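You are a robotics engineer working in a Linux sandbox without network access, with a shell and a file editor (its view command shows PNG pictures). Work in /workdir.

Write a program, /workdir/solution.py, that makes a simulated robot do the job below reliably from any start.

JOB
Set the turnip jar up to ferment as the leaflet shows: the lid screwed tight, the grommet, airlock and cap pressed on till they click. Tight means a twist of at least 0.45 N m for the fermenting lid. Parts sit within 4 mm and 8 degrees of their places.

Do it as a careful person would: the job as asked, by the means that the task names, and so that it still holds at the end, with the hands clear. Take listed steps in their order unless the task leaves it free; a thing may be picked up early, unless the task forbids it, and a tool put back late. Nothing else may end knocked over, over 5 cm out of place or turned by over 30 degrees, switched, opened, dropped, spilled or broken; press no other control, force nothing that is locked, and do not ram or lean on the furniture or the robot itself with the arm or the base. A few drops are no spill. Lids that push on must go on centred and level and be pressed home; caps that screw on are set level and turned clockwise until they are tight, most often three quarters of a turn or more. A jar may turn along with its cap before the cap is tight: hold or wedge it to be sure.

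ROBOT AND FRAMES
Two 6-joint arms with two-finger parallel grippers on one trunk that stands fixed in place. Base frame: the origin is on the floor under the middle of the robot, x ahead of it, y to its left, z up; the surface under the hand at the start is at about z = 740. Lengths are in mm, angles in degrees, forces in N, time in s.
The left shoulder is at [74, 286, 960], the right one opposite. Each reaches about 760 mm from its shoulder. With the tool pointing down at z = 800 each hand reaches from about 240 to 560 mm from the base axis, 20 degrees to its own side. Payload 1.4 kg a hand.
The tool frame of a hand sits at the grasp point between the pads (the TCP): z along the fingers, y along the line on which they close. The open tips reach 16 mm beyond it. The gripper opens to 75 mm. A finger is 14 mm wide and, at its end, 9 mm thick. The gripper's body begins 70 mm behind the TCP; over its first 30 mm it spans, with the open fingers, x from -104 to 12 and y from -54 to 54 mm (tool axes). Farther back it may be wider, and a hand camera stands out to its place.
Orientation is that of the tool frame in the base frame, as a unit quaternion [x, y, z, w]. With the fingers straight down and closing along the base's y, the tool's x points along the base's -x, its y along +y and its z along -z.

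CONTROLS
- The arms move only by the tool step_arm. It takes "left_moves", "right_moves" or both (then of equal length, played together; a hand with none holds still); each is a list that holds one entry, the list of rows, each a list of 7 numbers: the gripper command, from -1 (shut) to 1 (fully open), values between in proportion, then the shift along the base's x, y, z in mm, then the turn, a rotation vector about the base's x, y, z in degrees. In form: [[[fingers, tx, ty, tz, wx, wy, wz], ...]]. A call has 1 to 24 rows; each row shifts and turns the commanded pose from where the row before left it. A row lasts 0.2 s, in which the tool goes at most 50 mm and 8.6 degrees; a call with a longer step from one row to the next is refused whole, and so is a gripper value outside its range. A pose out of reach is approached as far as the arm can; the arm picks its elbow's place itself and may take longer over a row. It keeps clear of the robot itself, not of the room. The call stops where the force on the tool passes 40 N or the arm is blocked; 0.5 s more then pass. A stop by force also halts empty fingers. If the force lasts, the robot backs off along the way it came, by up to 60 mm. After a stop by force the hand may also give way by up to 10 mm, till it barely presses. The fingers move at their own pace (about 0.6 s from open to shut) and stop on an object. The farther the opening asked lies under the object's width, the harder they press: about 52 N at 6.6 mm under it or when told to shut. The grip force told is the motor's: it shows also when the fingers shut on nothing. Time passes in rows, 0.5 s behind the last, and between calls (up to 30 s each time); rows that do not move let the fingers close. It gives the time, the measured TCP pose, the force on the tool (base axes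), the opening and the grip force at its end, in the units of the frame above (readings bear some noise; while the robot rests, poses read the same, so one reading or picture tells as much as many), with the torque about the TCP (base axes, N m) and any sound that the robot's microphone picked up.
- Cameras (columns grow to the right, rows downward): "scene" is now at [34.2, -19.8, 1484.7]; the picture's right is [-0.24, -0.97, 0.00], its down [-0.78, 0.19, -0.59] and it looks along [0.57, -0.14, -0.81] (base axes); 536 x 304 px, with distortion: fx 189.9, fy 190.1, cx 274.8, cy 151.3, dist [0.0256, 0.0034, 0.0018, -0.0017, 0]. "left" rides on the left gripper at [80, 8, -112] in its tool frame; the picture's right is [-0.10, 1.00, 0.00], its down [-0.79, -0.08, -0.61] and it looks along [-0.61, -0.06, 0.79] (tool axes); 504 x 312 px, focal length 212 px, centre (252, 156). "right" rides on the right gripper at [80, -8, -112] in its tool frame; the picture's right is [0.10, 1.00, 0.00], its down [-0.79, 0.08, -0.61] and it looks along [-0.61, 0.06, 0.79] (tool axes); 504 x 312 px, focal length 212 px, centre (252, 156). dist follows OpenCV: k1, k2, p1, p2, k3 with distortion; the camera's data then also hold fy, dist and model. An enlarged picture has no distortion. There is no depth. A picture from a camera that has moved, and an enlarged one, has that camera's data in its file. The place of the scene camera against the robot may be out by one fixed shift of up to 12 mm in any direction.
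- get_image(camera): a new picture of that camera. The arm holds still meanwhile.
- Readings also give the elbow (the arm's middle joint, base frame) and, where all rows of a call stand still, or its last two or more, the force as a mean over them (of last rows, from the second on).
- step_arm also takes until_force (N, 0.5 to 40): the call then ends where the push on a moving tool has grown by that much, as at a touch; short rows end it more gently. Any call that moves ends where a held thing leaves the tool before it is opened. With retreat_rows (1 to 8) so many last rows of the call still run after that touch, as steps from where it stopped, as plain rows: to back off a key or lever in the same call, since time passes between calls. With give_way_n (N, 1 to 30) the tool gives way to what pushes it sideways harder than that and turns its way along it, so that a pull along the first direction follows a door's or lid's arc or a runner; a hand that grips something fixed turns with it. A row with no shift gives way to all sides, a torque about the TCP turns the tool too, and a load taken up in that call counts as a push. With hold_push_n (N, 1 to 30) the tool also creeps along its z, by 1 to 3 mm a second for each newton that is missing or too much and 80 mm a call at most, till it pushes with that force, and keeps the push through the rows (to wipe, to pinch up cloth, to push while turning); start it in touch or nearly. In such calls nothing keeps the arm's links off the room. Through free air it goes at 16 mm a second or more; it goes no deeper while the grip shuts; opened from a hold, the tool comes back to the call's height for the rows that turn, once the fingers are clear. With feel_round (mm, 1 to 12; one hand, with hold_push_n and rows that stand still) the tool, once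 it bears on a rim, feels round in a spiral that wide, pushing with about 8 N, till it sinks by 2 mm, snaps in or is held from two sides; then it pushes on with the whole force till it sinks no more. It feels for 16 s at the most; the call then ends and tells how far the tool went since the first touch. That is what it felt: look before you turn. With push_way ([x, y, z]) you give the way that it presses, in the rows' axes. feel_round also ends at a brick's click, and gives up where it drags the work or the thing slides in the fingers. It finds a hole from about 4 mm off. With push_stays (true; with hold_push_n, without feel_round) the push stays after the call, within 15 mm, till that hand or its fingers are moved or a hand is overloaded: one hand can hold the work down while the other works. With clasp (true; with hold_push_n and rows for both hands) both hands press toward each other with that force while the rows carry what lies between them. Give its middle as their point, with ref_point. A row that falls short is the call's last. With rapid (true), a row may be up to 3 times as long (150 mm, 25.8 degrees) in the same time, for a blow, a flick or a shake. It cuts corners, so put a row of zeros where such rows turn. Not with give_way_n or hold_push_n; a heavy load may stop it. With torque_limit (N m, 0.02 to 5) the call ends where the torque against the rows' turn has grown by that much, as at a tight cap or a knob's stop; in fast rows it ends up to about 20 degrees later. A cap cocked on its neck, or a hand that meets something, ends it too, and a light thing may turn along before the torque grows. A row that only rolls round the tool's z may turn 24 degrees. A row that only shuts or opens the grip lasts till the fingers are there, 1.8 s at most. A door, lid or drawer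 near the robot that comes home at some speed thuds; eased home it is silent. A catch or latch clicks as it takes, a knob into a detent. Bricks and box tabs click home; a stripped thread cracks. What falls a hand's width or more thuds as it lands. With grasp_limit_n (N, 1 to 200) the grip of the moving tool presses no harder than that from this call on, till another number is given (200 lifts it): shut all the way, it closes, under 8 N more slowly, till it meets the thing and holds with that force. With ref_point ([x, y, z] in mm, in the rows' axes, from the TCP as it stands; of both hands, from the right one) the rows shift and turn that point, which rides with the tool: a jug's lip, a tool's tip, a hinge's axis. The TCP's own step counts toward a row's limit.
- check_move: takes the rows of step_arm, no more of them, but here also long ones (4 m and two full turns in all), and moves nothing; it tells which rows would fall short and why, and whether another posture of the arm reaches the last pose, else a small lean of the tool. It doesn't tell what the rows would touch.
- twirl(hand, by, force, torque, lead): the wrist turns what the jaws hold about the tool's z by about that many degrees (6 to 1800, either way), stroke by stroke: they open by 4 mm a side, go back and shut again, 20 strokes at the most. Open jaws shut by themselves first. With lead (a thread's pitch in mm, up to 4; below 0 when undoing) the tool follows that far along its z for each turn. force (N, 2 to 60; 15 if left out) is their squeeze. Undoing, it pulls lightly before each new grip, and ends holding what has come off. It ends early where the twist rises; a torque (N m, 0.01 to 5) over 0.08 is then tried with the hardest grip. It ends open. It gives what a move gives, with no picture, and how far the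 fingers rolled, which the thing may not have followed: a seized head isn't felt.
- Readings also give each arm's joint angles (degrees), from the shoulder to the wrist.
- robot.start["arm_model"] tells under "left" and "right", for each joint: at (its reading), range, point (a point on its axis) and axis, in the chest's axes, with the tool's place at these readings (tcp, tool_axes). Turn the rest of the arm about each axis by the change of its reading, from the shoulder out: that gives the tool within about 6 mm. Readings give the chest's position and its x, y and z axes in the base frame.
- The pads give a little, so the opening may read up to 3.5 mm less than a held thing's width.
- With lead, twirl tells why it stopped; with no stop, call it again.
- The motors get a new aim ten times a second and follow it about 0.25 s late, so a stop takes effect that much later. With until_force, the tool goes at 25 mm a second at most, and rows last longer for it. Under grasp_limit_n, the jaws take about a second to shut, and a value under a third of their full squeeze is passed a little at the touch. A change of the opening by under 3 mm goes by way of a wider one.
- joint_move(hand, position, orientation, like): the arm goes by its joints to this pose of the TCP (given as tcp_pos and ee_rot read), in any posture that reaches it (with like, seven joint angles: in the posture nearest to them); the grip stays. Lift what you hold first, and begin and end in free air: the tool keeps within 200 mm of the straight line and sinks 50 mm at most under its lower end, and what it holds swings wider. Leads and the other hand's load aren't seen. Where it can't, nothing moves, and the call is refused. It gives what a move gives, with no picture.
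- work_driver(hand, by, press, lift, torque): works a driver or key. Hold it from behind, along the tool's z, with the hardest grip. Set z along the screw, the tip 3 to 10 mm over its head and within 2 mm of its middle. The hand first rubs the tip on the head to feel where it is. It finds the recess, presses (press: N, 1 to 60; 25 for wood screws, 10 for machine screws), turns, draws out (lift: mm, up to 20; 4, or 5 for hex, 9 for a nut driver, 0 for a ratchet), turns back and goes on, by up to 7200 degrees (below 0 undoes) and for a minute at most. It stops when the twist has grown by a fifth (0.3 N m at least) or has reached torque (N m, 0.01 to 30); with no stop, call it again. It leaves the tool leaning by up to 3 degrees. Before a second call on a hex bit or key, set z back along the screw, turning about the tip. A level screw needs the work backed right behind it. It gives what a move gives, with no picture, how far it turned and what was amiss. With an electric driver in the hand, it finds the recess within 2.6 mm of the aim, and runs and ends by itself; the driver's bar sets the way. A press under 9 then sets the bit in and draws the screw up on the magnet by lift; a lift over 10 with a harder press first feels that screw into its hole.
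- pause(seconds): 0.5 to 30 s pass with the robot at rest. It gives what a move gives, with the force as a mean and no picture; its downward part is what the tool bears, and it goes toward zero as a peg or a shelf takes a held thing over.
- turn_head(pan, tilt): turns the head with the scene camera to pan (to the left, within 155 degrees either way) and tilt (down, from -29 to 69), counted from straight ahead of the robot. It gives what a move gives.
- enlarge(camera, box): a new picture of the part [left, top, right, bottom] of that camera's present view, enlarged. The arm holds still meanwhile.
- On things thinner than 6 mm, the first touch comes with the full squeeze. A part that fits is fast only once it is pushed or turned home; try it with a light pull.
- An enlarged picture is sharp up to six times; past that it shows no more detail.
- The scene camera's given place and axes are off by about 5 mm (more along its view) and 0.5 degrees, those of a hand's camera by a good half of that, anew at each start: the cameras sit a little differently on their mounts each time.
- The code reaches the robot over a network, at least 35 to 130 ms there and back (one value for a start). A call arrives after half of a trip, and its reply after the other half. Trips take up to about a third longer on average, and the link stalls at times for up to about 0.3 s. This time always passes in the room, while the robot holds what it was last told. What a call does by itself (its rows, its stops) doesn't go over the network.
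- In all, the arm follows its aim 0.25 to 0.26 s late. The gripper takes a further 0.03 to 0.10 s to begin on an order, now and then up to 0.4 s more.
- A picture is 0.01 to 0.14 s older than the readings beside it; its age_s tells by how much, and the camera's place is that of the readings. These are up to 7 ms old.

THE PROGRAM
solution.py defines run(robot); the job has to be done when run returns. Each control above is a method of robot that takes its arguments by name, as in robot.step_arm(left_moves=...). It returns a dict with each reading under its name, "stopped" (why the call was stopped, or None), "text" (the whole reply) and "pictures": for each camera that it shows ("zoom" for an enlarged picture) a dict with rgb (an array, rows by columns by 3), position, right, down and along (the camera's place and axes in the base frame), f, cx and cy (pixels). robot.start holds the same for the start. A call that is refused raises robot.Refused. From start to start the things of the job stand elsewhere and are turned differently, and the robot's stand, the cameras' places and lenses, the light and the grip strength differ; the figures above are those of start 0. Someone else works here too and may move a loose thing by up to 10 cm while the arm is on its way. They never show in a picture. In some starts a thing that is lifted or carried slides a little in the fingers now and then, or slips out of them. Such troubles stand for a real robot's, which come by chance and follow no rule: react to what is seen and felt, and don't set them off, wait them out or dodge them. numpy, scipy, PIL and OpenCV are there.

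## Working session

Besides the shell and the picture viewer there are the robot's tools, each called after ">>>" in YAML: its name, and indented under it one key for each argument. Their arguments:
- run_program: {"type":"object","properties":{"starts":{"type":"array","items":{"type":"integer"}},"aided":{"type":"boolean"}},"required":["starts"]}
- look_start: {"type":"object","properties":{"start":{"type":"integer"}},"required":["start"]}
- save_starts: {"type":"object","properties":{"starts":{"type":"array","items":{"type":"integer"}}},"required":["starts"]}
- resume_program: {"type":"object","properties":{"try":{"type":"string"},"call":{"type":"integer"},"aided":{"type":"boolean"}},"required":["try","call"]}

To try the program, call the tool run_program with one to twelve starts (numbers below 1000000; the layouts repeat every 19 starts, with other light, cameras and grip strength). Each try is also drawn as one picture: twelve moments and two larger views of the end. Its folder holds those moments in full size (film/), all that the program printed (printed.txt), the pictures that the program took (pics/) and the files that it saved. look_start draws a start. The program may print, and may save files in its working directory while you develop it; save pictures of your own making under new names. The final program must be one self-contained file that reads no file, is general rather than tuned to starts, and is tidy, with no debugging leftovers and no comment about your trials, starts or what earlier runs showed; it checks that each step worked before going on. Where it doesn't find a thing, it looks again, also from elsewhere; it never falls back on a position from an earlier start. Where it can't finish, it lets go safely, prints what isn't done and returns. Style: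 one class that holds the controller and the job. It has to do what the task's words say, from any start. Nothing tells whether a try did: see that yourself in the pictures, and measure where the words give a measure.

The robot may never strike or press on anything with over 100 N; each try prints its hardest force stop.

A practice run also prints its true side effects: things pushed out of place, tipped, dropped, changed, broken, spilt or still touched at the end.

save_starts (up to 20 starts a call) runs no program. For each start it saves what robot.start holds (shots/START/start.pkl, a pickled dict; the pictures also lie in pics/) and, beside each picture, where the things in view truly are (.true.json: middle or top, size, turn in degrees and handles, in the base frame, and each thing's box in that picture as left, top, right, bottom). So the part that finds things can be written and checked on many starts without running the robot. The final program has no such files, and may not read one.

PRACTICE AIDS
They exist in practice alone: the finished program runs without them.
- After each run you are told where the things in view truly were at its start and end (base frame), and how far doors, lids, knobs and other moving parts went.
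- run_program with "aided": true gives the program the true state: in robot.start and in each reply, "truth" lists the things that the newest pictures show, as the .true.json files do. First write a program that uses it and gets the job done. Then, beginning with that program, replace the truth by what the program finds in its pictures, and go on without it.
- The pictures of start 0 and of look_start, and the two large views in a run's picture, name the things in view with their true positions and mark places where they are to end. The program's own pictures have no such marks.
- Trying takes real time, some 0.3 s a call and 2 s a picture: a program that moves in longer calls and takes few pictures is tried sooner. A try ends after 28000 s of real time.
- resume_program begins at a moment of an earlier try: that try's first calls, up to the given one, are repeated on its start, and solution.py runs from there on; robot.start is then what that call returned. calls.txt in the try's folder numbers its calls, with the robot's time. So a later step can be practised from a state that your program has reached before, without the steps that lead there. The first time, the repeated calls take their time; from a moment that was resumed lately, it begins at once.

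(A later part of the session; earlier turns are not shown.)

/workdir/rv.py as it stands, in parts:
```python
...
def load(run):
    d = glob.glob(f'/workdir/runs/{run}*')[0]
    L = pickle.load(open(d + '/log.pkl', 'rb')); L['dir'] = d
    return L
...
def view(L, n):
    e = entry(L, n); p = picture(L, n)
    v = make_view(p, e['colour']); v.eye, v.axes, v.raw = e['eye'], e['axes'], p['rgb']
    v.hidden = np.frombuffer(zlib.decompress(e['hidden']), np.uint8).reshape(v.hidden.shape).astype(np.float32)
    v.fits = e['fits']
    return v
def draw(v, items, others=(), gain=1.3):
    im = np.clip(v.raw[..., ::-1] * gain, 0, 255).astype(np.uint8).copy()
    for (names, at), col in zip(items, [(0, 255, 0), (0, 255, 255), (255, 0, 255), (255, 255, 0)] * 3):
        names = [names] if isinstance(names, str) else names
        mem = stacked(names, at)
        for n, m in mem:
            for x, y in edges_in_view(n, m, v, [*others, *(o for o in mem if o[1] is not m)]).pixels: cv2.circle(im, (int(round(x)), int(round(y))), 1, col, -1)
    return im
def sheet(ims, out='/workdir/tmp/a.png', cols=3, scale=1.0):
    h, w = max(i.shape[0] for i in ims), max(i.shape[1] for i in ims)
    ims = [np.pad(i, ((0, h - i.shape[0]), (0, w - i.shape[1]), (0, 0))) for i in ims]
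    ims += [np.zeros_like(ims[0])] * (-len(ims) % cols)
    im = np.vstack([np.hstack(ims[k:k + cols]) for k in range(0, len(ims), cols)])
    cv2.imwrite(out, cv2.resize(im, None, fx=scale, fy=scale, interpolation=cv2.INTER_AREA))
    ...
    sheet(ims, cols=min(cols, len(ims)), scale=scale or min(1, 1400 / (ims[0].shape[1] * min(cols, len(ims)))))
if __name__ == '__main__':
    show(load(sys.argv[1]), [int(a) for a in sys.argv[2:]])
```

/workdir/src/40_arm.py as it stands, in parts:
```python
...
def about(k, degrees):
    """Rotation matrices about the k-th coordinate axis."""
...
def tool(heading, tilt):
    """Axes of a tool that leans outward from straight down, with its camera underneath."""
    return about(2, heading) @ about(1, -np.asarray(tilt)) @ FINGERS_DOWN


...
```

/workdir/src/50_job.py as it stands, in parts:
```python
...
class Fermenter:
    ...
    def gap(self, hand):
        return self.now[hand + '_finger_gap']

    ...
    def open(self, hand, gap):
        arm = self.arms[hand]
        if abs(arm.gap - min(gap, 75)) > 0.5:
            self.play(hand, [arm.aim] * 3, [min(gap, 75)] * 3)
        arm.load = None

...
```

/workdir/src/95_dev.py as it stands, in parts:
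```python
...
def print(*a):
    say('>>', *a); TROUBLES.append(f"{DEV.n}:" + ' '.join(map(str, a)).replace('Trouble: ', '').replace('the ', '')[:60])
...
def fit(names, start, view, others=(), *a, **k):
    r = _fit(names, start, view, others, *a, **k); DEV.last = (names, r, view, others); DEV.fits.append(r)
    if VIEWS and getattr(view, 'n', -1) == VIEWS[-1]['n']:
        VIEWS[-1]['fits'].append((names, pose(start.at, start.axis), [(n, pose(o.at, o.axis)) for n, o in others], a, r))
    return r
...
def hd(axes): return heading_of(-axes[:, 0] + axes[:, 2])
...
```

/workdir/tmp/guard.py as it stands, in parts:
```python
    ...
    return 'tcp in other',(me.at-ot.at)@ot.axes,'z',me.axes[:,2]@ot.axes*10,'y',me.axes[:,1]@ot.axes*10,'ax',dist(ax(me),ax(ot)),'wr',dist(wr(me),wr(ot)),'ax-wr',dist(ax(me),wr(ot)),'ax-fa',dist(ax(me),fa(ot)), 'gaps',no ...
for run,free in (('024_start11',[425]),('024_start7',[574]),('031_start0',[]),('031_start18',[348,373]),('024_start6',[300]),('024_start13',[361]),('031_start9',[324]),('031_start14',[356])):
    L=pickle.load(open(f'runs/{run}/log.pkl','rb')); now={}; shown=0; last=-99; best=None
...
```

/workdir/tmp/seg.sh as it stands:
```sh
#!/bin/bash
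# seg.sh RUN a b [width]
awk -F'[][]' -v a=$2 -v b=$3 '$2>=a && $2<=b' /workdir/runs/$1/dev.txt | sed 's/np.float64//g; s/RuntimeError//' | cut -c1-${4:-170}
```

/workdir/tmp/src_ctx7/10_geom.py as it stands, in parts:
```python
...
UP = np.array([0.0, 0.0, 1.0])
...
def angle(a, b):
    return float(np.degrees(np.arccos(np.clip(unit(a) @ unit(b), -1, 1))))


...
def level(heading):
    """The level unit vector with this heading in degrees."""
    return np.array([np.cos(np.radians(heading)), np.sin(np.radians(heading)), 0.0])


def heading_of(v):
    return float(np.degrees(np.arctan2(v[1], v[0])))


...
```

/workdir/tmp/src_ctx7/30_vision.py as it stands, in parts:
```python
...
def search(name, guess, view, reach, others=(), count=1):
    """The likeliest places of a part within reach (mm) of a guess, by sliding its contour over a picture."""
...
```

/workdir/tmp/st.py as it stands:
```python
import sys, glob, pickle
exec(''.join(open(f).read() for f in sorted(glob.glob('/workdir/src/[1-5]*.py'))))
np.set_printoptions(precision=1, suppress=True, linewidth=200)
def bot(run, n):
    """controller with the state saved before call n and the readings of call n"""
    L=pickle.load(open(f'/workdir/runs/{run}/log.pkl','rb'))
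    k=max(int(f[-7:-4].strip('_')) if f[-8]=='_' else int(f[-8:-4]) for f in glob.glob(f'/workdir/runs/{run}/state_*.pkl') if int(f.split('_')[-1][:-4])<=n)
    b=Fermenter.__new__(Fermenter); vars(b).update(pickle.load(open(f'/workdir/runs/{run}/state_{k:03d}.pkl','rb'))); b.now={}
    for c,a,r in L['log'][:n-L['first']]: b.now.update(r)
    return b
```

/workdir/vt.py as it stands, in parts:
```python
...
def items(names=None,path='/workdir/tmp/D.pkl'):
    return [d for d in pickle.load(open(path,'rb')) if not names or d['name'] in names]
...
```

```bash
cd /workdir && tmp/seg.sh 035_start0 178 200 170; tmp/seg.sh 035_start0 335 480 190| grep -v '^ \|^Trace\|^Value\|^$'
```

```text
[182] enter True [0.  0.6 0.8] 7.5
[184]   lean 4.0  [-1.4  0.7 -0.1] [-1.1, 1.5, 3.4] [552.2  19.4 888.4] T0.5 err[ 2.2  1.4 -0.6] T2 y-107
[188] refit jar sc0.68/0.19 [553.2  18.3 816.5] T0.2 err[ 2.  -0.5  1.5] T0 y76 
[188] confirm gasket sc0.93/1.00 off [-0.1  0.5 -0.8] [553.1  18.9 888.7] T1.0 err[3.1 0.9 0.7] T0 y-107 high sc0.93/1.00 [-0.1  0.5 -0.8]
[188] --- step 4 lid 382s cpu51
[194] RAISE inspect ('the lid is not where it was seen') sc0.33/0.55
[194] >> Trouble: the lid is not where it was seen
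[196] --- step 4 lid 400s cpu54
[335] handle gap 12.3 [('jar', 815.0, 55.0), ('lid', 895.0, -95.0)]
[340] refit lid sc0.83/1.00 [550.7  10.3 896.2] T0.7 err[3.7 3.3 1.2] T0 y-95 
[342] grasp lid gap 51.1 [ 0.1 -0.3 -0.5] [4.8, -2.4, 0.2]
[349] stroke left first-20 span30 tilt40 turned7 [0.73, 0.8, 0.88] [('jar', 815.0, 50.0), ('lid', 895.0, -101.0)]
[351] --- step 5 grommet 756s cpu80
[359] inspect grommet sc0.91/1.00 [ 444.7 -225.6  758. ] T0.0 err[ 2.7 -3.6  0. ] T0 y144
[359] pick grommet hd-20 right L11 a0 r0 tilt40 cost-0.8 to hd30 
[363] inspect grommet sc0.92/1.00 [ 444.5 -226.1  758.2] T0.0 err[ 2.5 -4.1  0.2] T0 y144
[367] grasp grommet gap 24.8 [-0.1  0.2 -0.5] [-0.9, -0.3, -0.9]
[369] load sc0.94/0.82 n1 gap 24.8 [ 8.1  0.4 18.3] phi40 [ 447.7 -225.3  804.3] T0.4 err[ 3.7 -4.3 -0.7] T1 y144
[369] onward right L11 a0 r0 tilt40 cost0.3 to hd30 
[372] sight lid sc0.85/1.00 [552.6   6.6 896.3] T0.5 err[ 3.6 -2.4  1.3] T0 y-101
[375] load sc0.92/0.82 n1 gap 24.8 [ 7.9 -0.1 18.3] phi40 [554.    4.9 938.2] T0.3 err[ 6.  -3.1  1.2] T1 y-166
[376] refit lid sc0.82/0.91 [553.7   5.7 896.1] T0.6 err[ 4.7 -3.3  1.1] T0 y-101 
[379] enter True [0.5 0.1 1.2] 10.5
[384] HEARD snap [-1.9, -1.4, -1.0]
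[386] press_home grommet high1.2 clicks 1 [('gro', 914.0, 0)]
[388] refit lid sc0.90/0.35 [553.1   7.1 895.8] T0.6 err[ 4.1 -1.9  0.8] T0 y-101 
[388] confirm grommet sc0.94/0.89 off [ 0.6  0.1 -0.8] [553.7   7.2 913.8] T0.6 err[ 4.7 -1.8 -0.2] T0 y-166 high sc0.94/0.89 [ 0.6  0.1 -0.7]
[388] --- step 6 cup 837s cpu85
[394] inspect cup sc0.79/1.00 [ 441.4 -287.9  781.3] T0.0 err[ 3.4 -2.9 -0.7] T0 y110
[394] pick cup hd0 right L6 a0 r0 tilt45 cost-1.1 to hd30 
[398] inspect cup sc0.69/1.00 [ 440.2 -288.2  781.6] T0.0 err[ 2.2 -3.2 -0.4] T0 y110
[401] grasp cup gap 35.0 [-0.8 -1.1  0.3] [-1.7, -0.5, 0.3]
[403] load sc0.81/0.64 n1 gap 35.0 [ 4.6  0.  13.9] phi45 [ 442.  -288.4  826.5] T0.7 err[ 3.  -3.4 -0.5] T0 y110
[403] onward right L6 a0 r0 tilt45 cost0.5 to hd30 
[403] RAISE step ValueError('cannot convert float NaN to integer') sc0.81/0.64
[403] t
[403] >> Trouble: cannot convert float NaN to integer
[405] --- step 6 cup 874s cpu88
[414] survey bel_T168 cap jar [553.1   7.1 814.3] 232.0
[414] onward right L6 a0 r0 tilt45 cost1.7 to hd70 
[416] sight lid sc0.81/0.86 [552.1   6.7 895.4] T0.8 err[ 3.1 -2.3  0.4] T0 y-101
[419] load sc0.71/0.65 n1 gap 35.0 [ 5.5 -1.  12.3] phi44 [552.9   6.8 967.2] T0.7 err[ 3.9 -3.2  2.2] T1 y180
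[420] refit lid sc0.81/0.61 [552.3   7.7 896.6] T0.8 err[ 3.3 -1.3  1.6] T0 y-101 
[425]   lean 3.0 2.5 [  0.2  -2.  -11.6] [7.3, 3.0, 3.5] [552.4   5.5 947.5] T1.1 err[ 3.4 -4.5  1.5] T3 y179
[425] enter True [ 0.2 -2.   6. ] 19.0
[427] RAISE press_home ('the right arm does not reach there') sc0.81/0.61
[427] >> Trouble: the right arm does not reach there
[430] --- step 6 cup 921s cpu93
[440] survey bel_T168 cap jar [552.3   7.7 815.1] 233.0
[441] vantage right [ 615.4 -107.6  872. ]
[444] vantage left [617.  124.9 872.5]
[447] vantage left [ 362.5 -104.3  870.5]
[450] vantage right [ 571.6 -156.   856.6]
[452] vantage right [365.4 105.2 873.5]
[455] vantage left [570.5 158.  856.5]
[458] vantage right [ 419.3 -301.1  859.3]
[460] vantage right [ 582.3 -318.8  870.4]
[463] vantage left [415.6 341.1 858.9]
[465] vantage left [581.1 318.2 868.5]
[468] vantage right [ 405.7 -502.1  867.7]
[470] vantage right [ 561.9 -490.4  866.8]
[473] vantage left [404.3 514.6 866.4]
[475] vantage left [561.8 487.  864.8]
[476] seek bel_T168 cap
[476] RAISE step ('the cup is not to be seen') sc0.34/0.74
[476] >> Trouble: the cup is not to be seen
[478] --- step 6 cup 1026s cpu101
```

```bash
cd /workdir && cat > tmp/rel.py <<'E'
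import re,sys,glob,numpy as np
np.set_printoptions(precision=1,suppress=True)
R={}
def err(l):
    m=re.search(r'err\[(.*?)\]',l); return np.array(m.group(1).split(),float) if m else None
for d in sys.argv[1:]:
    Ls=[l for l in open(d+'/dev.txt') if l.startswith('[')]; name=None
    for k,l in enumerate(Ls):
        w=l.split()
        if w[1]=='---': name=w[4]
        if w[1]=='onward': m=re.search(r'tilt(-?\d+).*hd(-?\d+)',l); tilt,hd=int(m.group(1)),int(m.group(2))
        if w[1]=='sight': sight=err(l)
        if w[1]=='refit' and Ls[k-1].split()[1]=='load' and err(l) is not None and err(Ls[k-1]) is not None:
            c,s=np.cos(np.radians(hd)),np.sin(np.radians(hd)); A=np.array([[c,s,0],[-s,c,0],[0,0,1]])
            R.setdefault(name,[]).append(f"t{tilt} {w[3][2:]} {A@(err(l)-err(Ls[k-1]))} s{A@(sight-err(Ls[k-1]))}")
for n,v in R.items():
    print(n)
    for k in range(0,len(v),3): print('   ',' | '.join(v[k:k+3]))
E
python tmp/rel.py runs/031_* runs/035_*; grep -l slipped runs/*/dev.txt; sed -n '/^def find_jar/,/^def /p' src/3*.py; sed -n '/^def fit(/,/^def best_fit/p' src/30_vision.py
```

```text
follower
    t40 0.69/0.36 [ 1.2  0.5 -1.1] s[ 1.4 -1.3 -2.2] | t25 0.80/0.40 [ 2.5 -0.7 -0.7] s[ 2.8 -1.8 -1.6] | t30 0.59/0.37 [ 0.5  1.2 -1.7] s[ 1.2 -0.5 -2.5]
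    t30 0.75/0.37 [ 1.3 -1.7 -0.7] s[ 2.2 -3.4 -0.5] | t40 0.73/0.33 [ 0.1  0.8 -2. ] s[ 0.   1.8 -2.6] | t35 0.71/0.54 [ 1.8  1.6 -1. ] s[ 1.   0.2 -1.6]
    t35 0.73/0.34 [ 1.   1.5 -1.8] s[ 0.6 -0.4 -2. ] | t55 0.53/0.28 [ 7.3 -3.2 -4.5] s[ 5.3 -3.6 -4.7] | t30 0.67/0.34 [ 0.9 -1.7 -0.9] s[ 3.2 -0.5  0. ]
weight
    t35 0.90/0.86 [-0.3 -0.2  0.9] s[ 0.8 -0.9 -1.8] | t35 0.92/0.59 [-1.5 -0.2  1.2] s[ 0.2 -2.7 -1.1] | t35 0.92/0.71 [-1.2 -0.8  1. ] s[ 0.5 -4.5 -1.2]
    t25 0.94/0.80 [-1.2  0.6  2. ] s[ 1.3 -1.9 -0.6] | t30 0.92/0.65 [-1.8  0.2  1.8] s[ 0.9 -1.9  0.2] | t25 0.95/0.85 [-0.8 -1.3  2. ] s[ 0.3 -3.5  0.9]
    t25 0.98/0.62 [-1.3 -0.7  1.1] s[-0.6 -1.3 -1.7] | t25 0.97/0.74 [-1.6 -1.1  1.7] s[-1.  -1.3 -1. ] | t25 0.96/0.71 [-0.5 -0.4  1.5] s[ 0.9  1.3 -1.6]
    t-10 0.90/0.55 [-0.6  0.1  1.7] s[ 0.7 -0.9 -1.3] | t-10 0.91/0.56 [-0.4 -0.4  1.3] s[ 2.2 -1.2 -1.9] | t35 0.90/0.88 [-0.5 -0.3  1.2] s[ 1.   0.  -0.9]
    t35 0.94/0.66 [-0.7 -0.4  0.9] s[-0.6 -3.4 -0.9] | t30 0.87/0.88 [-1.3  0.5  1.6] s[ 1.2  1.  -0.4] | t45 0.89/0.68 [-1.5 -0.4  1.5] s[ 0.3 -2.2 -0.8]
    t45 0.84/0.72 [-0.9 -0.1  0.6] s[ 0.9 -2.1 -1.5] | t25 0.95/0.77 [-0.1 -0.6  1.7] s[ 2.2  2.1 -0.4] | t-10 0.91/0.55 [-0.2  1.   1.3] s[-0.5  0.8  0. ]
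    t-10 0.95/0.55 [-0.2  0.1  2.2] s[ 0.4 -0.1  0.7]
gasket
    t35 0.74/0.54 [ 1.  -1.1 -0.1] s[ 1.6 -2.8 -1.2] | t25 0.76/0.57 [-0.4 -0.1  0.6] s[-0.3 -1.7  0.5] | t25 0.80/0.63 [ 0.8 -0.3 -0.7] s[ 2.  -3.4 -1.6]
    t25 0.75/0.51 [ 1.2 -0.5  0.6] s[ 1.9 -3.5 -1. ] | t25 0.69/0.59 [-0.6 -0.8 -0.6] s[ 0.4 -1.9 -0.8] | t35 0.75/0.55 [ 0.6 -1.5  0.2] s[ 1.8 -2.8 -0.5]
    t40 0.73/0.55 [ 0.2 -1.  -0.2] s[ 0.1 -3.3 -0.5] | t30 0.66/0.52 [ 0.2  0.7 -0.2] s[ 2.   3.8 -0.5] | t25 0.60/0.61 [-0.3 -1.   0. ] s[ 0.3 -2.6 -0.8]
lid
    t40 0.47/0.26 [0.2 0.6 7.4] s[-0.4  1.1  1.4] | t40 0.50/0.24 [-0.5  1.   7.1] s[-1.1  2.9  1.6] | t40 0.53/0.23 [ 3.1  0.9 -0.5] s[ 1.4  2.2 -0.5]
    t40 0.80/0.22 [ 1.3 -0.7  0.7] s[ 3.3  0.5 -0.9] | t30 0.75/0.20 [ 1.2  1.3 -0.7] s[ 1.3  1.9 -1. ] | t25 0.72/0.27 [1.  1.2 0. ] s[ 0.1  2.4 -0.7]
    t40 0.87/0.23 [-1.3  0.6  1. ] s[ 0.6  3.4 -0.4] | t35 0.63/0.24 [ 1.3  0.7 -1.4] s[ 1.5  1.4 -1.8] | t25 0.78/0.23 [ 2.1  0.9 -0.7] s[ 1.4  0.4 -1.5]
grommet
    t30 0.78/0.88 [-1.2 -1.1  0.8] s[-1.4 -3.4  0. ] | t40 0.82/0.93 [-1.6  0.3  0.1] s[-2.4  0.4 -0.4] | t55 0.82/0.86 [-1.6 -0.7  0.3] s[-0.3 -3.2 -0.3]
    t40 0.82/0.91 [-1.2  0.5 -0.1] s[-1.7  1.8  0.1] | t35 0.81/0.90 [-1.   0.6  0.9] s[-0.5  3.6  1. ] | t35 0.83/0.92 [-1.3  0.7  0.9] s[-0.9  3.3  0.8]
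    t55 0.80/0.90 [-0.2 -0.2 -0.4] s[-0.5 -0.6 -0.7]
cup
    t45 0.78/0.57 [ 1.7 -0.7 -1.7] s[ 3.5 -2.  -1.5] | t45 0.82/0.53 [ 2.  -1.2 -1.1] s[ 3.9 -2.7 -1. ] | t30 0.79/0.74 [-1.4  1.   0.8] s[-1.2 -1.2  0.1]
    t30 0.81/0.72 [-0.2  1.1  0.5] s[-0.1  3.5  0. ] | t45 0.81/0.61 [ 1.6  1.2 -0.6] s[ 0.6  1.1 -1.8] | t40 0.80/0.60 [-1.2  0.9  0.3] s[-0.6  2.1  0.7]
    t30 0.82/0.74 [-0.1  0.8 -0.1] s[ 0.   2.3 -0.2]
bell
    t60 0.78/0.70 [ 0.5 -0.2 -0.3] s[ 1.9 -0.7 -0.4] | t35 0.73/0.87 [-0.9  1.  -0.7] s[-0.4  3.4 -0.2] | t35 0.81/0.86 [-0.6  0.8 -0.3] s[0.1 3.5 0.2]
    t30 0.82/0.89 [-0.8 -0.5 -1.5] s[ 0.6 -2.7 -1.5] | t45 0.72/0.82 [-1.6  0.2 -0.8] s[-3.5  2.9 -1.3] | t55 0.81/0.71 [ 0.4 -1.1 -0.3] s[-0.5 -0.8 -1.1]
cap
    t35 0.75/0.77 [-0.9 -0.5 -0.5] s[-1.7  0.9 -0.7] | t25 0.75/0.70 [-0.8  0.4 -0.6] s[0.2 3.2 0. ] | t30 0.71/0.81 [-1.9 -1.1  1. ] s[-1.  -0.6  0.8]
    t45 0.75/0.76 [-0.6  0.9  0.1] s[-0.8  0.8  1. ] | t45 0.72/0.85 [ 0.5  0.6 -1.4] s[-0.3  2.2  0.8] | t45 0.90/0.51 [ 0.3  1.1 -0.4] s[-0.5  2.9  0.5]
    t40 0.79/0.75 [-1.1  0.3  0.1] s[1.1 4.5 0.2] | t45 0.77/0.77 [ 0.4  0.7 -0.6] s[-1.5  1.6 -1.2]
def find_jar(view, guess, reach, lean=1.0, height=3.0, others=()):
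    """The jar in a picture: roughly by the turnips in it, then by its glass."""
    inside, play, found = stacked(['jar', 'turnips'], guess)[1][1], (30.0, 30.0, height), []
    for start in [*search('turnips', inside, view, reach, count=2), inside]:
        start = fit('turnips', start, view, others, 10.0, lean, play)
        start = pose(start.at + guess.at - inside.at, guess.axis)
        found.append(fit(['jar', 'turnips'], start, view, others, 5.0, lean, play))
    return fit('jar', max(found, key=lambda seen: seen.evidence), view, others, 2.0, lean, play)


HANDLE = np.array([(58, 22), (72, 22), (84, 13), (88, 0), (88, -16), (84, -28), (72, -38), (58, -38)], float)


def find_handle(view, jar):
def fit(names, start, view, others=(), slack=4.0, lean=12.0, play=30.0):
    """Move the model of a part, or of a stack of parts, till its edges lie on those in a picture.

    The start may be off by slack (mm) in the picture. The axis is held to the start's within about
    lean degrees, and the middle within play (mm; one number, one for each axis, or a covariance).
    """
    names = [names] if isinstance(names, str) else names
    at, size = pose(start.at, start.axis), pixel_size(view, start.at)
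    prior = np.eye(5) / np.radians(lean) ** 2
    prior[:3, :3] = np.linalg.inv(play if np.ndim(play) == 2 else np.eye(3) * np.square(play))
    tilts, sharp = frame(start.axis)[:, :2].T, max(1.0, 0.25 / size)
    for share in (1, 0.5, 0.2, 0):
        reach = np.clip(share * slack / size, 1.3 * sharp, 36)
        lines = edge_lines(names, at, view, others, tilts, reach)
        if lines is None:
            return Data(at=at.at, axis=at.axis, score=0.0, seen=0.0, evidence=-1.0, spread=np.linalg.inv(prior))
        off = np.append(at.at - start.at, tilts @ np.radians(swing(start.axis, at.axis)))
        step, spread, marks = best_step(lines, prior, off, reach, max(sharp, 0.08 * reach))
        at = pose(at.at + step[:3], turn(np.degrees(step[3:] @ tilts)) @ at.axis)
    return Data(at=at.at, axis=at.axis, score=float(marks.mean()), seen=lines.seen,
                evidence=float((marks - 0.45).sum()) / 130, spread=spread)


def search(name, guess, view, reach, others=(), count=1):
    """The likeliest places of a part within reach (mm) of a guess, by sliding its contour over a picture."""
    edges = contour(name, guess, view.eye, (2 * np.pi * SHAPES[name].radius + 2 * SHAPES[name].height) / 70)
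    pixels = project(view, edges.points)
    normal = unit(project(view, edges.points + 0.1 * edges.out) - pixels)
    size = pixel_size(view, guess.at)
    scale = min(1.0, 44 * size / max(2 * SHAPES[name].radius, SHAPES[name].height) * (1.6 if name == 'lid' else 1))
    shrink = lambda image: cv2.resize(image, None, fx=scale, fy=scale, interpolation=cv2.INTER_AREA)
    slopes = lambda image: [cv2.Sobel(image, cv2.CV_32F, *d) / 8 for d in ((1, 0), (0, 1))]
    like, free = shrink(alike(view, name)), 1 - shrink(view.hidden)
    (lx, ly), (gx, gy) = slopes(cv2.GaussianBlur(like, (0, 0), 1.2)), slopes(shrink(view.tone[..., 0]))
    far = int(min(reach / size * scale, max(like.shape))) + 1
    total, maps = np.zeros((2 * far + 1, 2 * far + 1), np.float32), {}
    for pixel, direction, silhouette in zip((pixels + 0.5) * scale - 0.5, normal, edges.silhouette):
        key = (int(round(heading_of(direction) / 22.5)) % 16, bool(silhouette))
        if key not in maps:
            nx, ny, _ = level(22.5 * key[0])
            grey = np.maximum(abs(gx * nx + gy * ny) - 0.7 * abs(gx * ny - gy * nx), 0)
            grey = cv2.GaussianBlur(np.float32(grey / (grey + 0.03)), (0, 0), 1.0) * cv2.dilate(like, np.ones((5, 5)))
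            rim = np.clip(-4 * (lx * nx + ly * ny), -0.5, 1) * key[1] * (0.3 if name == 'lid' else 1)
            maps[key] = np.float32((grey + rim) * free + 0.15 * (1 - free))
        shift = np.float32([[1, 0, far - pixel[0]], [0, 1, far - pixel[1]]])
        total += cv2.warpAffine(maps[key], shift, total.shape, flags=cv2.INTER_NEAREST)
    found = []
    for _ in range(count):
        _, best, _, (x, y) = cv2.minMaxLoc(total)
        pixel = project(view, guess.at) + (np.array([x, y]) - far) / scale
        place = pose(view.eye + ray(view, pixel) * size * view.f, guess.axis)
        place.score = best / len(pixels)
        found.append(place)
        cv2.circle(total, (x, y), 10, -1e3, -1)
    return found



# ---------------------------------------------------------------- the fingers in a hand camera's picture

# Sections of a finger along the tool's z: z, its edges in x, and its thickness.
FINGER = np.array([(15.5, -2.5, 3.0, 1.5), (10.5, -7.2, 7.9, 1.6), (-4.6, -21.3, 7.7, 4.4), (-15.5, -27.5, 7.8, 6.3),
                   (-36.6, -39.0, 7.8, 15.1), (-60.0, -60.0, 7.8, 24.5)])
FINGER_OUTLINE = np.array([(-35.8, 0, -30.6), (-21.3, 0, -4.6), (-2.5, 0, 15.5), (6.8, 0, 12.7), (7.9, 1.5, 10.5),
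                           (7.6, 2.3, 7.5), (7.75, 6.3, -15.5), (7.8, 15.1, -36.6)])
BODY_FRONT = np.array([(x, y, z) for x in (-104, 14) for y in (-64, 64) for z in (-60, -85)], float)


def hide_hand(view, gap):
    """Mask the fingers in a view whose camera is given in the tool frame."""
    blocks = [BODY_FRONT]
    for side, k in itertools.product((-1, 1), range(len(FINGER) - 1)):
        blocks.append([(x, side * (gap / 2 + y), z) for z, far, near, thick in FINGER[k:k + 2]
                       for x, y in ((far, 0), (near, 0), (near, thick))])
    for block in blocks:
        hull = cv2.convexHull(np.int32(project(view, np.array(block)).clip(-9000, 9000).round()))
        cv2.fillConvexPoly(view.hidden, hull, 1.0)
    margin = 2 * int(2 + 0.5 * view.f / 130) + 1
    view.hidden = cv2.dilate(view.hidden, np.ones((margin, margin)))


def camera_shift(views, gaps):
    """How far a hand camera truly sits from its given place, from the fingers' outlines in its pictures."""
    share = (np.arange(8)[:, None, None] + 0.5) / 8
    points = (FINGER_OUTLINE[:-1] + share * np.diff(FINGER_OUTLINE, axis=0)).reshape(-1, 3)
    along = np.tile(np.diff(FINGER_OUTLINE, axis=0), (8, 1))
    shift, hit = np.zeros(3), []
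    for reach in (16, 12, 8, 6, 4, 3, 2, 1.5, 1.5):
        normal, moment, hit = np.eye(3) / 3.0 ** 2, -shift / 3.0 ** 2, []
        for (view, gap), side in itertools.product(zip(views, gaps), (-1, 1)):
            edge = (points + [0, gap / 2, 0]) * [1, side, 1] - shift
            pixels = project(view, edge)
            out = unit(project(view, edge + 0.01 * along * [1, side, 1]) - pixels)[:, ::-1] * [side, -side]
            steps = np.arange(-int(2.2 * reach) - 5, int(2.2 * reach) + 6.0)
            rgb = strips(view.rgb, pixels, out, steps)
            slope = np.maximum(np.gradient(rgb[..., 0], axis=1), 0)
            dark = ramp(np.roll(rgb[..., 0], 3, 1), 0.5, 0.3)
            offset, strength = np.array(best_peaks(slope, slope / (slope + 0.02) * dark, steps, reach, 1))[..., 0]
            strength *= in_sight(view, pixels) & ((points[:, 1] > 0) | (gap > 40))
            rows = np.stack([((project(view, edge - 0.01 * e) - pixels) * out).sum(1) * 100 for e in np.eye(3)], 1)
            weight = strength ** 2 / (1 + (offset / (0.6 * reach)) ** 2) / reach ** 2
            normal += rows.T @ (rows * weight[:, None])
            moment += rows.T @ (offset * weight)
            hit += list((abs(offset) < 1.5)[strength > 0.3])
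        shift = shift + np.linalg.solve(normal, moment)
    return shift, sum(hit)
```

```bash
cd /workdir && grep -n "refit jar sc0.47/0.26\|refit jar sc0.50/0.24" runs/03[15]*/dev.txt | cut -c1-60; python - <<'E'
exec(open('rv.py').read().split("if __name__")[0])
ims=[]
for run,ns in (('035_start8',(160,163,164)),('031_start14',(190,194,216))):
    X=load(run)
    for n in ns:
        v=view(X,n); names,start,others,a,r=v.fits[-1]
        im=draw(v,[(names,r)],others); cv2.putText(im,f'{n} {names} {r.score:.2f} {r.at}',(4,16),0,0.5,(255,255,255),2); ims.append(im)
sheet(ims,scale=0.95)
E
```

```text
runs/031_start0/dev.txt:91:[235] refit jar sc0.47/0.26 [552.
runs/031_start0/dev.txt:93:[238] refit jar sc0.50/0.24 [553.
```

View /workdir/tmp/a.png

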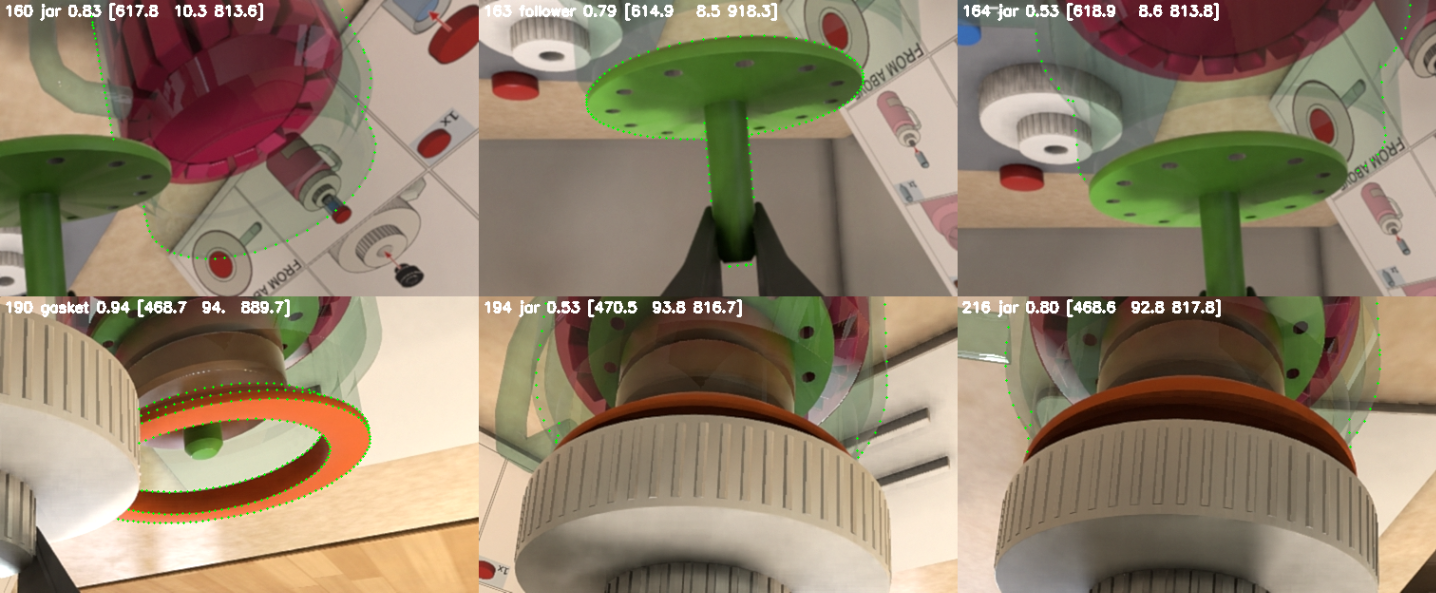

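```bash
cd /workdir && cat > tmp/rj.py <<'E'
exec(open('rv.py').read().split("if __name__")[0])
import re
def err(l):
    m=re.search(r'err\[(.*?)\]',l); return np.array(m.group(1).split(),float) if m else None
R={}
for d in sorted(glob.glob('runs/03[15]_*')):
    X=load(d[5:]); Ls=[l for l in open(d+'/dev.txt') if l.startswith('[')]
    for k,l in enumerate(Ls):
        w=l.split()
        if w[1]=='---': name=w[4]
        if w[1]=='onward': hd=int(re.search(r'hd(-?\d+)',l).group(1))
        if w[1]=='refit' and w[2]=='jar' and Ls[k-1].split()[1]=='load':
            v=view(X,int(w[0][1:-1])); names,start,others,a,r=v.fits[0]
            want=v.fits[-1][4].at-err(l)+err(Ls[k-1]); A=about(2,hd).T
            for tag,names,z in (('jar z1',['jar'],1),('jar z2.5',['jar'],2.5),('+tur z1',['jar','turnips'],1),('+tur z2.5',['jar','turnips'],2.5),('+gas z1',['jar','gasket'],1),('+gas z2.5',['jar','gasket'],2.5),('all z2',['jar','gasket','turnips'],2)):
                if 'gasket' in names and name!='lid': continue
                o=[x for x in others if x[0] not in names]; s=start
                for slack in (6.,2.): s=fit(names,s,v,o,slack,0.7,(4,4,z))
                R.setdefault((name,tag),[]).append(np.append(A@(s.at-want),[s.score,s.seen]))
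for k,v in sorted(R.items()):
    v=np.array(v); print(k,len(v),'mean',v.mean(0)[:3],'sd',v.std(0)[:3],'max',abs(v).max(0)[:3],'score %.2f min %.2f seen %.2f'%(v[:,3].mean(),v[:,3].min(),v[:,4].mean()))
E
python tmp/rj.py; sed -n '/^def stacked/,/^def /p' src/2*.py
```

```text
('follower', '+tur z1') 9 mean [ 1.8  0.3 -1.3] sd [2.2 1.1 1.1] max [7.6 1.5 4. ] score 0.57 min 0.47 seen 0.34
('follower', '+tur z2.5') 9 mean [ 1.   0.  -0.5] sd [0.9 1.1 0.5] max [2.7 1.5 1.3] score 0.60 min 0.51 seen 0.34
('follower', 'jar z1') 9 mean [ 1.8 -0.2 -1.6] sd [2.  1.6 1.1] max [7.3 3.2 4.5] score 0.69 min 0.53 seen 0.37
('follower', 'jar z2.5') 9 mean [ 1.9 -0.2 -0.8] sd [2.1 1.7 1.1] max [7.7 3.7 3.6] score 0.71 min 0.57 seen 0.37
('gasket', '+tur z1') 9 mean [ 0.2 -0.6  0.2] sd [0.7 0.6 0.6] max [1.2 1.7 1.6] score 0.58 min 0.48 seen 0.51
('gasket', '+tur z2.5') 9 mean [ 0.1 -0.7  0.4] sd [0.8 0.6 0.8] max [1.6 1.7 1.9] score 0.58 min 0.47 seen 0.51
('gasket', 'jar z1') 9 mean [ 0.3 -0.6 -0. ] sd [0.6 0.6 0.4] max [1.2 1.5 0.7] score 0.72 min 0.60 seen 0.56
('gasket', 'jar z2.5') 9 mean [ 0.3 -0.6  0.1] sd [0.6 0.6 0.6] max [1.3 1.5 1.4] score 0.72 min 0.60 seen 0.56
('lid', '+gas z1') 9 mean [1.9 1.  0.9] sd [2.  1.1 3.1] max [6.7 3.4 7.4] score 0.70 min 0.30 seen 0.19
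('lid', '+gas z2.5') 9 mean [1.6 0.9 1.4] sd [1.6 0.9 2.7] max [4.7 2.6 6.9] score 0.75 min 0.46 seen 0.20
('lid', '+tur z1') 9 mean [1.7 1.  1.5] sd [2.1 1.  3.2] max [6.6 3.3 7.5] score 0.56 min 0.34 seen 0.24
('lid', '+tur z2.5') 9 mean [1.2 0.8 1.8] sd [1.6 0.9 1.8] max [4.6 2.6 6.9] score 0.61 min 0.32 seen 0.24
('lid', 'all z2') 9 mean [2.2 1.1 1.1] sd [2.3 1.3 2.7] max [7.8 3.9 7.5] score 0.62 min 0.27 seen 0.20
('lid', 'jar z1') 9 mean [1.  0.7 1.4] sd [1.2 0.6 3.2] max [3.1 1.3 7.4] score 0.67 min 0.47 seen 0.24
('lid', 'jar z2.5') 9 mean [1.3 0.9 1.9] sd [2.  0.8 3.1] max [6.  2.6 7.5] score 0.75 min 0.46 seen 0.24
```

```bash
cd /workdir && f() { tmp/seg.sh $1 $2 $3 190 | grep -v '^ \|^Trace\|^Value\|^$\|\] t$'; }; f 035_start4 172 200;  f 035_start4 252 262; f 035_start4 420 560
```

```text
[172] refit follower sc0.88/0.28 [560.3 -77.8 865.4] T2.2 err[-3.7 -4.8  3.4] T0 y129 [-0.   0.2]
[172] confirm weight sc0.78/0.76 off [ 2.3 -1.1 -1.5] [562.6 -78.9 864.9] T1.3 err[-2.4 -5.9  1.9] T0 y57 high sc0.33/1.00 [-3.1  3.7 25.3]
[172] --- step 3 gasket 326s cpu54
[173] vantage left [516.1 -51.5 983.5]
[174] sight jar sc0.78/0.55 [560.2 -77.4 817.2] T0.9 err[-1.  -5.   2.2] T0 y-151
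[175] refit jar sc0.69/0.41 [560.1 -77.4 817.1] T0.9 err[-1.1 -5.   2.1] T0 y-151 
[175] refit follower sc0.93/0.60 [562.2 -76.  865.6] T2.4 err[-1.8 -3.   3.6] T0 y129 [2.1 1.4]
[179] refit follower sc0.78/0.57 [562.4 -75.8 866.1] T2.4 err[-1.6 -2.8  4.1] T0 y129 [2.3 1.6]
[182] RAISE grasp ('the fingers shut to 0.0 mm, not on 12') sc0.78/0.57
[182] >> Trouble: the fingers shut to 0.0 mm, not on 12
[185] --- step 3 gasket 353s cpu55
[195] survey gas lid gro cup bel_T88 cap jar [560.1 -77.4 817.1] 25.0
[196] vantage right [533.7 -89.3 992. ]
[197] sight jar sc0.88/0.51 [559.1 -79.7 812. ] T0.6 err[-2.1 -7.3 -3. ] T0 y-151
[198] refit jar sc0.78/0.35 [558.9 -79.8 811.7] T0.6 err[-2.3 -7.4 -3.3] T0 y-151 
[198] refit follower sc0.91/0.54 [555.5 -76.7 860.7] T1.3 err[-3.5 -7.7 -1.3] T0 y132 [-3.4  3.1]
[253] load sc0.96/0.82 n1 gap 9.6 [  1.8 -39.7  11.9] phi40 [588.2 106.6 802.5] T1.3 err[-2.8 -3.4 -0.5] T1 y-87
[253] onward left L4 a40 r0 tilt40 cost0.9 to hd-20 
[255] sight jar sc0.80/0.67 [558.9 -79.3 816.6] T0.8 err[-2.3 -6.9  1.6] T0 y-151
[258] load sc0.96/0.82 n1 gap 9.8 [  1.4 -40.   11.6] phi37 [559.7 -76.8 906.1] T3.2 err[-1.3 -3.8  2.1] T3 y-87
[259] refit jar sc0.73/0.55 [559.8 -77.2 816.9] T0.7 err[-1.4 -4.8  1.9] T0 y-151 
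[260] RAISE enter ('the left arm does not reach there') sc0.73/0.55
[260] >> Trouble: the left arm does not reach there
[262] --- step 3 gasket 514s cpu68
[427] stroke right first80 span110 tilt40 turned108 [0.13, 0.14, 0.16, 0.17, 0.15] [('jar', 815.0, -154.0), ('lid', 895.0, -166.0)]
[431] refit lid sc0.79/1.00 [557.6 -83.5 894.8] T1.0 err[-1.4 -8.5 -0.2] T0 y-166 
[433] grasp lid gap 51.1 [ 0.5 -0.2  0.6] [-0.5, 0.2, -0.1]
[438] stroke right first80 span110 tilt40 turned21 [0.41] [('jar', 815.0, -167.0), ('lid', 895.0, 172.0)]
[438] --- step 5 grommet 909s cpu88
[448] survey gro cup bel_T88 cap jar [557.6 -83.5 812.9] 26.0
[448] hold {'cost': 5.8, 'hand': 'right', 'by': 150.0, 'aslant': 0.0, 'tilt': 60.0}
[452] refit lid sc0.74/1.00 [552.8 -84.6 897.3] T1.0 err[-2.2 -4.6  2.3] T0 y172 
[454] grasp lid gap 50.7 [ 1.  -0.1  1.7] [-2.0, 2.5, 0.5]
[460] stroke left first0 span80 tilt55 turned75 [0.22, 0.15] [('jar', 815.0, 120.0), ('lid', 895.0, 99.0)]
[460] --- step 5 grommet 951s cpu95
[470] survey gro cup bel_T88 cap jar [565.4 -70.  815.6] 300.0
[470] hold {'cost': 4.3, 'hand': 'right', 'by': 90.0, 'aslant': 0.0, 'tilt': 70.0}
[474] refit lid sc0.74/1.00 [565.5 -68.4 896.8] T0.9 err[-2.5 -4.4  1.8] T0 y99 
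[477] grasp lid gap 50.7 [1.1 0.3 1.9] [-2.5, 0.7, -0.4]
[483] stroke left first0 span80 tilt55 turned76 [0.09, 0.16] [('jar', 815.0, 46.0), ('lid', 895.0, 25.0)]
[483] --- step 5 grommet 998s cpu102
[493] survey gro cup bel_T88 cap jar [565.5 -68.4 815.7] 224.3604834806767
[493] hold {'cost': 1.6, 'hand': 'right', 'by': 0.0, 'aslant': -20.0, 'tilt': 70.0}
[498] handle gap 11.7 [('jar', 815.0, 46.0), ('lid', 895.0, 25.0)]
[503] refit lid sc0.37/1.00 [565.7 -68.9 895.5] T0.6 err[-11.3 -14.9   0.5] T0 y25 
[503] RAISE stroke ('the lid is not where it was seen') sc0.37/1.00
[503] >> Trouble: the lid is not where it was seen
[509] --- step 5 grommet 1048s cpu106
[521] survey gro cup bel_T88 cap jar [565.5 -68.4 815.7] 224.3604834806767
[521] hold {'cost': 3.5, 'hand': 'right', 'by': 0.0, 'aslant': 30.0, 'tilt': 60.0}
[525] handle gap 12.2 [('jar', 816.0, 56.0), ('lid', 896.0, 35.0)]
[530] refit lid sc0.36/1.00 [565.3 -69.6 893.3] T1.0 err[  3.3 -29.6  -1.7] T1 y35 
[530] RAISE stroke ('the lid is not where it was seen') sc0.36/1.00
[530] >> Trouble: the lid is not where it was seen
[536] --- step 5 grommet 1104s cpu113
[547] survey gro cup bel_T88 cap jar [560.6 -47.3 815.7] 237.0
[547] hold {'cost': 3.8, 'hand': 'left', 'by': 90.0, 'aslant': 0.0, 'tilt': 70.0}
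[551] refit lid sc0.80/0.99 [560.3 -47.2 895.1] T1.1 err[-2.7 -6.2  0.1] T0 y35 
[553] grasp lid gap 50.9 [ 0.1 -0.2 -1.4] [-2.1, -1.6, 0.5]
[559] stroke right first80 span100 tilt45 turned91 [0.16, 0.09] [('jar', 815.0, -34.0), ('lid', 895.0, -55.0)]
[559] --- step 5 grommet 1151s cpu119
```

```bash
cd /workdir && cat > tmp/tl.py <<'E'
"""tl.py RUN a b names: timeline of calls with tool poses and true places"""
exec(open('tmp/st.py').read())
run,a,b=sys.argv[1],int(sys.argv[2]),int(sys.argv[3]); names=sys.argv[4].split(',')
P=pickle.load(open(f'runs/{run}/log.pkl','rb')); L=P['log']; B=bot(run,a)
for n in range(a,b+1):
    c,k,r=L[n-1-P['first']]; B.now.update(r)
    t=[]
    for x in r.get('truth') or []:
        nm=x['name'].split()[-1]
        if nm in names: t.append(f"{nm[:3]}{np.array(x['centre'])+(21.5*level(x['yaw']) if nm=='jar' else 0)}T{x['tilt']}y{x['yaw']:.0f}")
    if c=='step_arm':
        h='left' if 'left_moves' in k else 'right'; T=B.tool(h)
        print(n,h[0],len(k[h+'_moves'][0]),T.at,'hd%.0f t%.0f'%(heading_of(T.axes[:,2]-T.axes[:,0]),angle(T.axes[:,2],-UP)),'g',B.gap(h),np.array(r[h+'_force']),r.get('heard') or '',*t)
    elif len(sys.argv)>5: print(n,c,*t)
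E
python tmp/tl.py 035_start4 483 506 jar; python tmp/tl.py 035_start4 176 183 follower
```

```text
483 l 8 [570.2 -59.5 960.8] hd-75 t56 g 71.5 [1.8 0.  0.5]  jar[576.9 -53.5 815. ]T0y46
484 l 22 [ 286.5  365.3 1091.1] hd11 t32 g 71.5 [-0.4 -0.6  0.8]  jar[576.9 -53.5 815. ]T0y46
485 l 3 [ 286.5  365.5 1091.1] hd11 t32 g 74.7 [-0.8  0.5 -0.4]  jar[576.9 -53.5 815. ]T0y46
494 r 3 [ 289.3 -379.6 1096.9] hd-13 t33 g 43.6 [ 0.6 -0.2  0.5]  jar[576.9 -53.5 815. ]T0y46
495 r 24 [ 414.5 -180.5  868.2] hd22 t66 g 43.6 [ 0.9 -1.4  3.1]  jar[576.9 -53.5 815. ]T0y46
496 r 8 [ 464.  -148.8  830.4] hd24 t69 g 43.6 [ 0.2 -0.4 -1.3]  jar[576.9 -53.5 815. ]T0y46
497 r 22 [ 499.6 -129.   817.3] hd24 t70 g 43.6 [0.6 0.2 0.3]  jar[576.9 -53.5 815. ]T0y46
498 r 8 [ 499.6 -129.   817.4] hd24 t70 g 11.7 [ 0.6 -0.6  0.1]  jar[576.9 -53.5 815. ]T0y46
500 l 3 [ 286.4  365.8 1090.7] hd11 t32 g 71.5 [-0.2  0.1 -0.9]  jar[576.9 -53.5 815. ]T0y46
501 l 22 [558.9 -66.5 942.9] hd-20 t44 g 71.5 [ 2.6 -2.7  1.9]  jar[576.9 -53.5 815. ]T0y46
502 l 14 [560.4 -65.7 934.9] hd-20 t45 g 71.5 [-3.9  2.7 -1.8]  jar[576.9 -53.5 815. ]T0y46
504 l 3 [560.3 -65.9 935. ] hd-20 t45 g 71.5 [ 0.2 -0.2  0. ]  jar[576.9 -53.5 815. ]T0y46
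505 l 3 [560.5 -65.4 934.9] hd-20 t45 g 74.9 [-3.9  4.1 -1.4]  jar[576.9 -53.5 815. ]T0y46
506 r 3 [ 499.4 -128.6  817.4] hd24 t70 g 11.7 [ 1.9 -0.3  0.5]  jar[576.9 -53.5 815. ]T0y46
176 l 3 [516.  -51.6 983.7] hd-40 t40 g 31.8 [-3.4  2.  -3.5]  fol[564. -73. 862.]T0y129
177 l 8 [557.7 -71.9 921.9] hd-41 t45 g 31.8 [ 2.  -1.5  0.6]  fol[564. -73. 862.]T0y129
178 l 16 [558.  -70.3 906.9] hd-40 t45 g 31.8 [ 4.6 -3.   0.6]  fol[564. -73. 862.]T0y129
180 l 16 [560.1 -74.8 901.5] hd-40 t46 g 31.8 [ 0.4 -0.3  1. ]  fol[564. -73. 862.]T0y129
181 l 11 [560.  -74.4 899.8] hd-40 t46 g 31.8 [ 1.3 -0.6  0.7]  fol[564. -73. 862.]T0y129
182 l 6 [561.6 -75.3 900.9] hd-40 t46 g 0.0 [-0.5 -0.9 -0.8]  fol[559. -69. 862.]T0y132
183 l 3 [562.5 -76.9 904.8] hd-40 t47 g 0.0 [-3.4  2.9 -2.2]  fol[559. -69. 862.]T0y132
```

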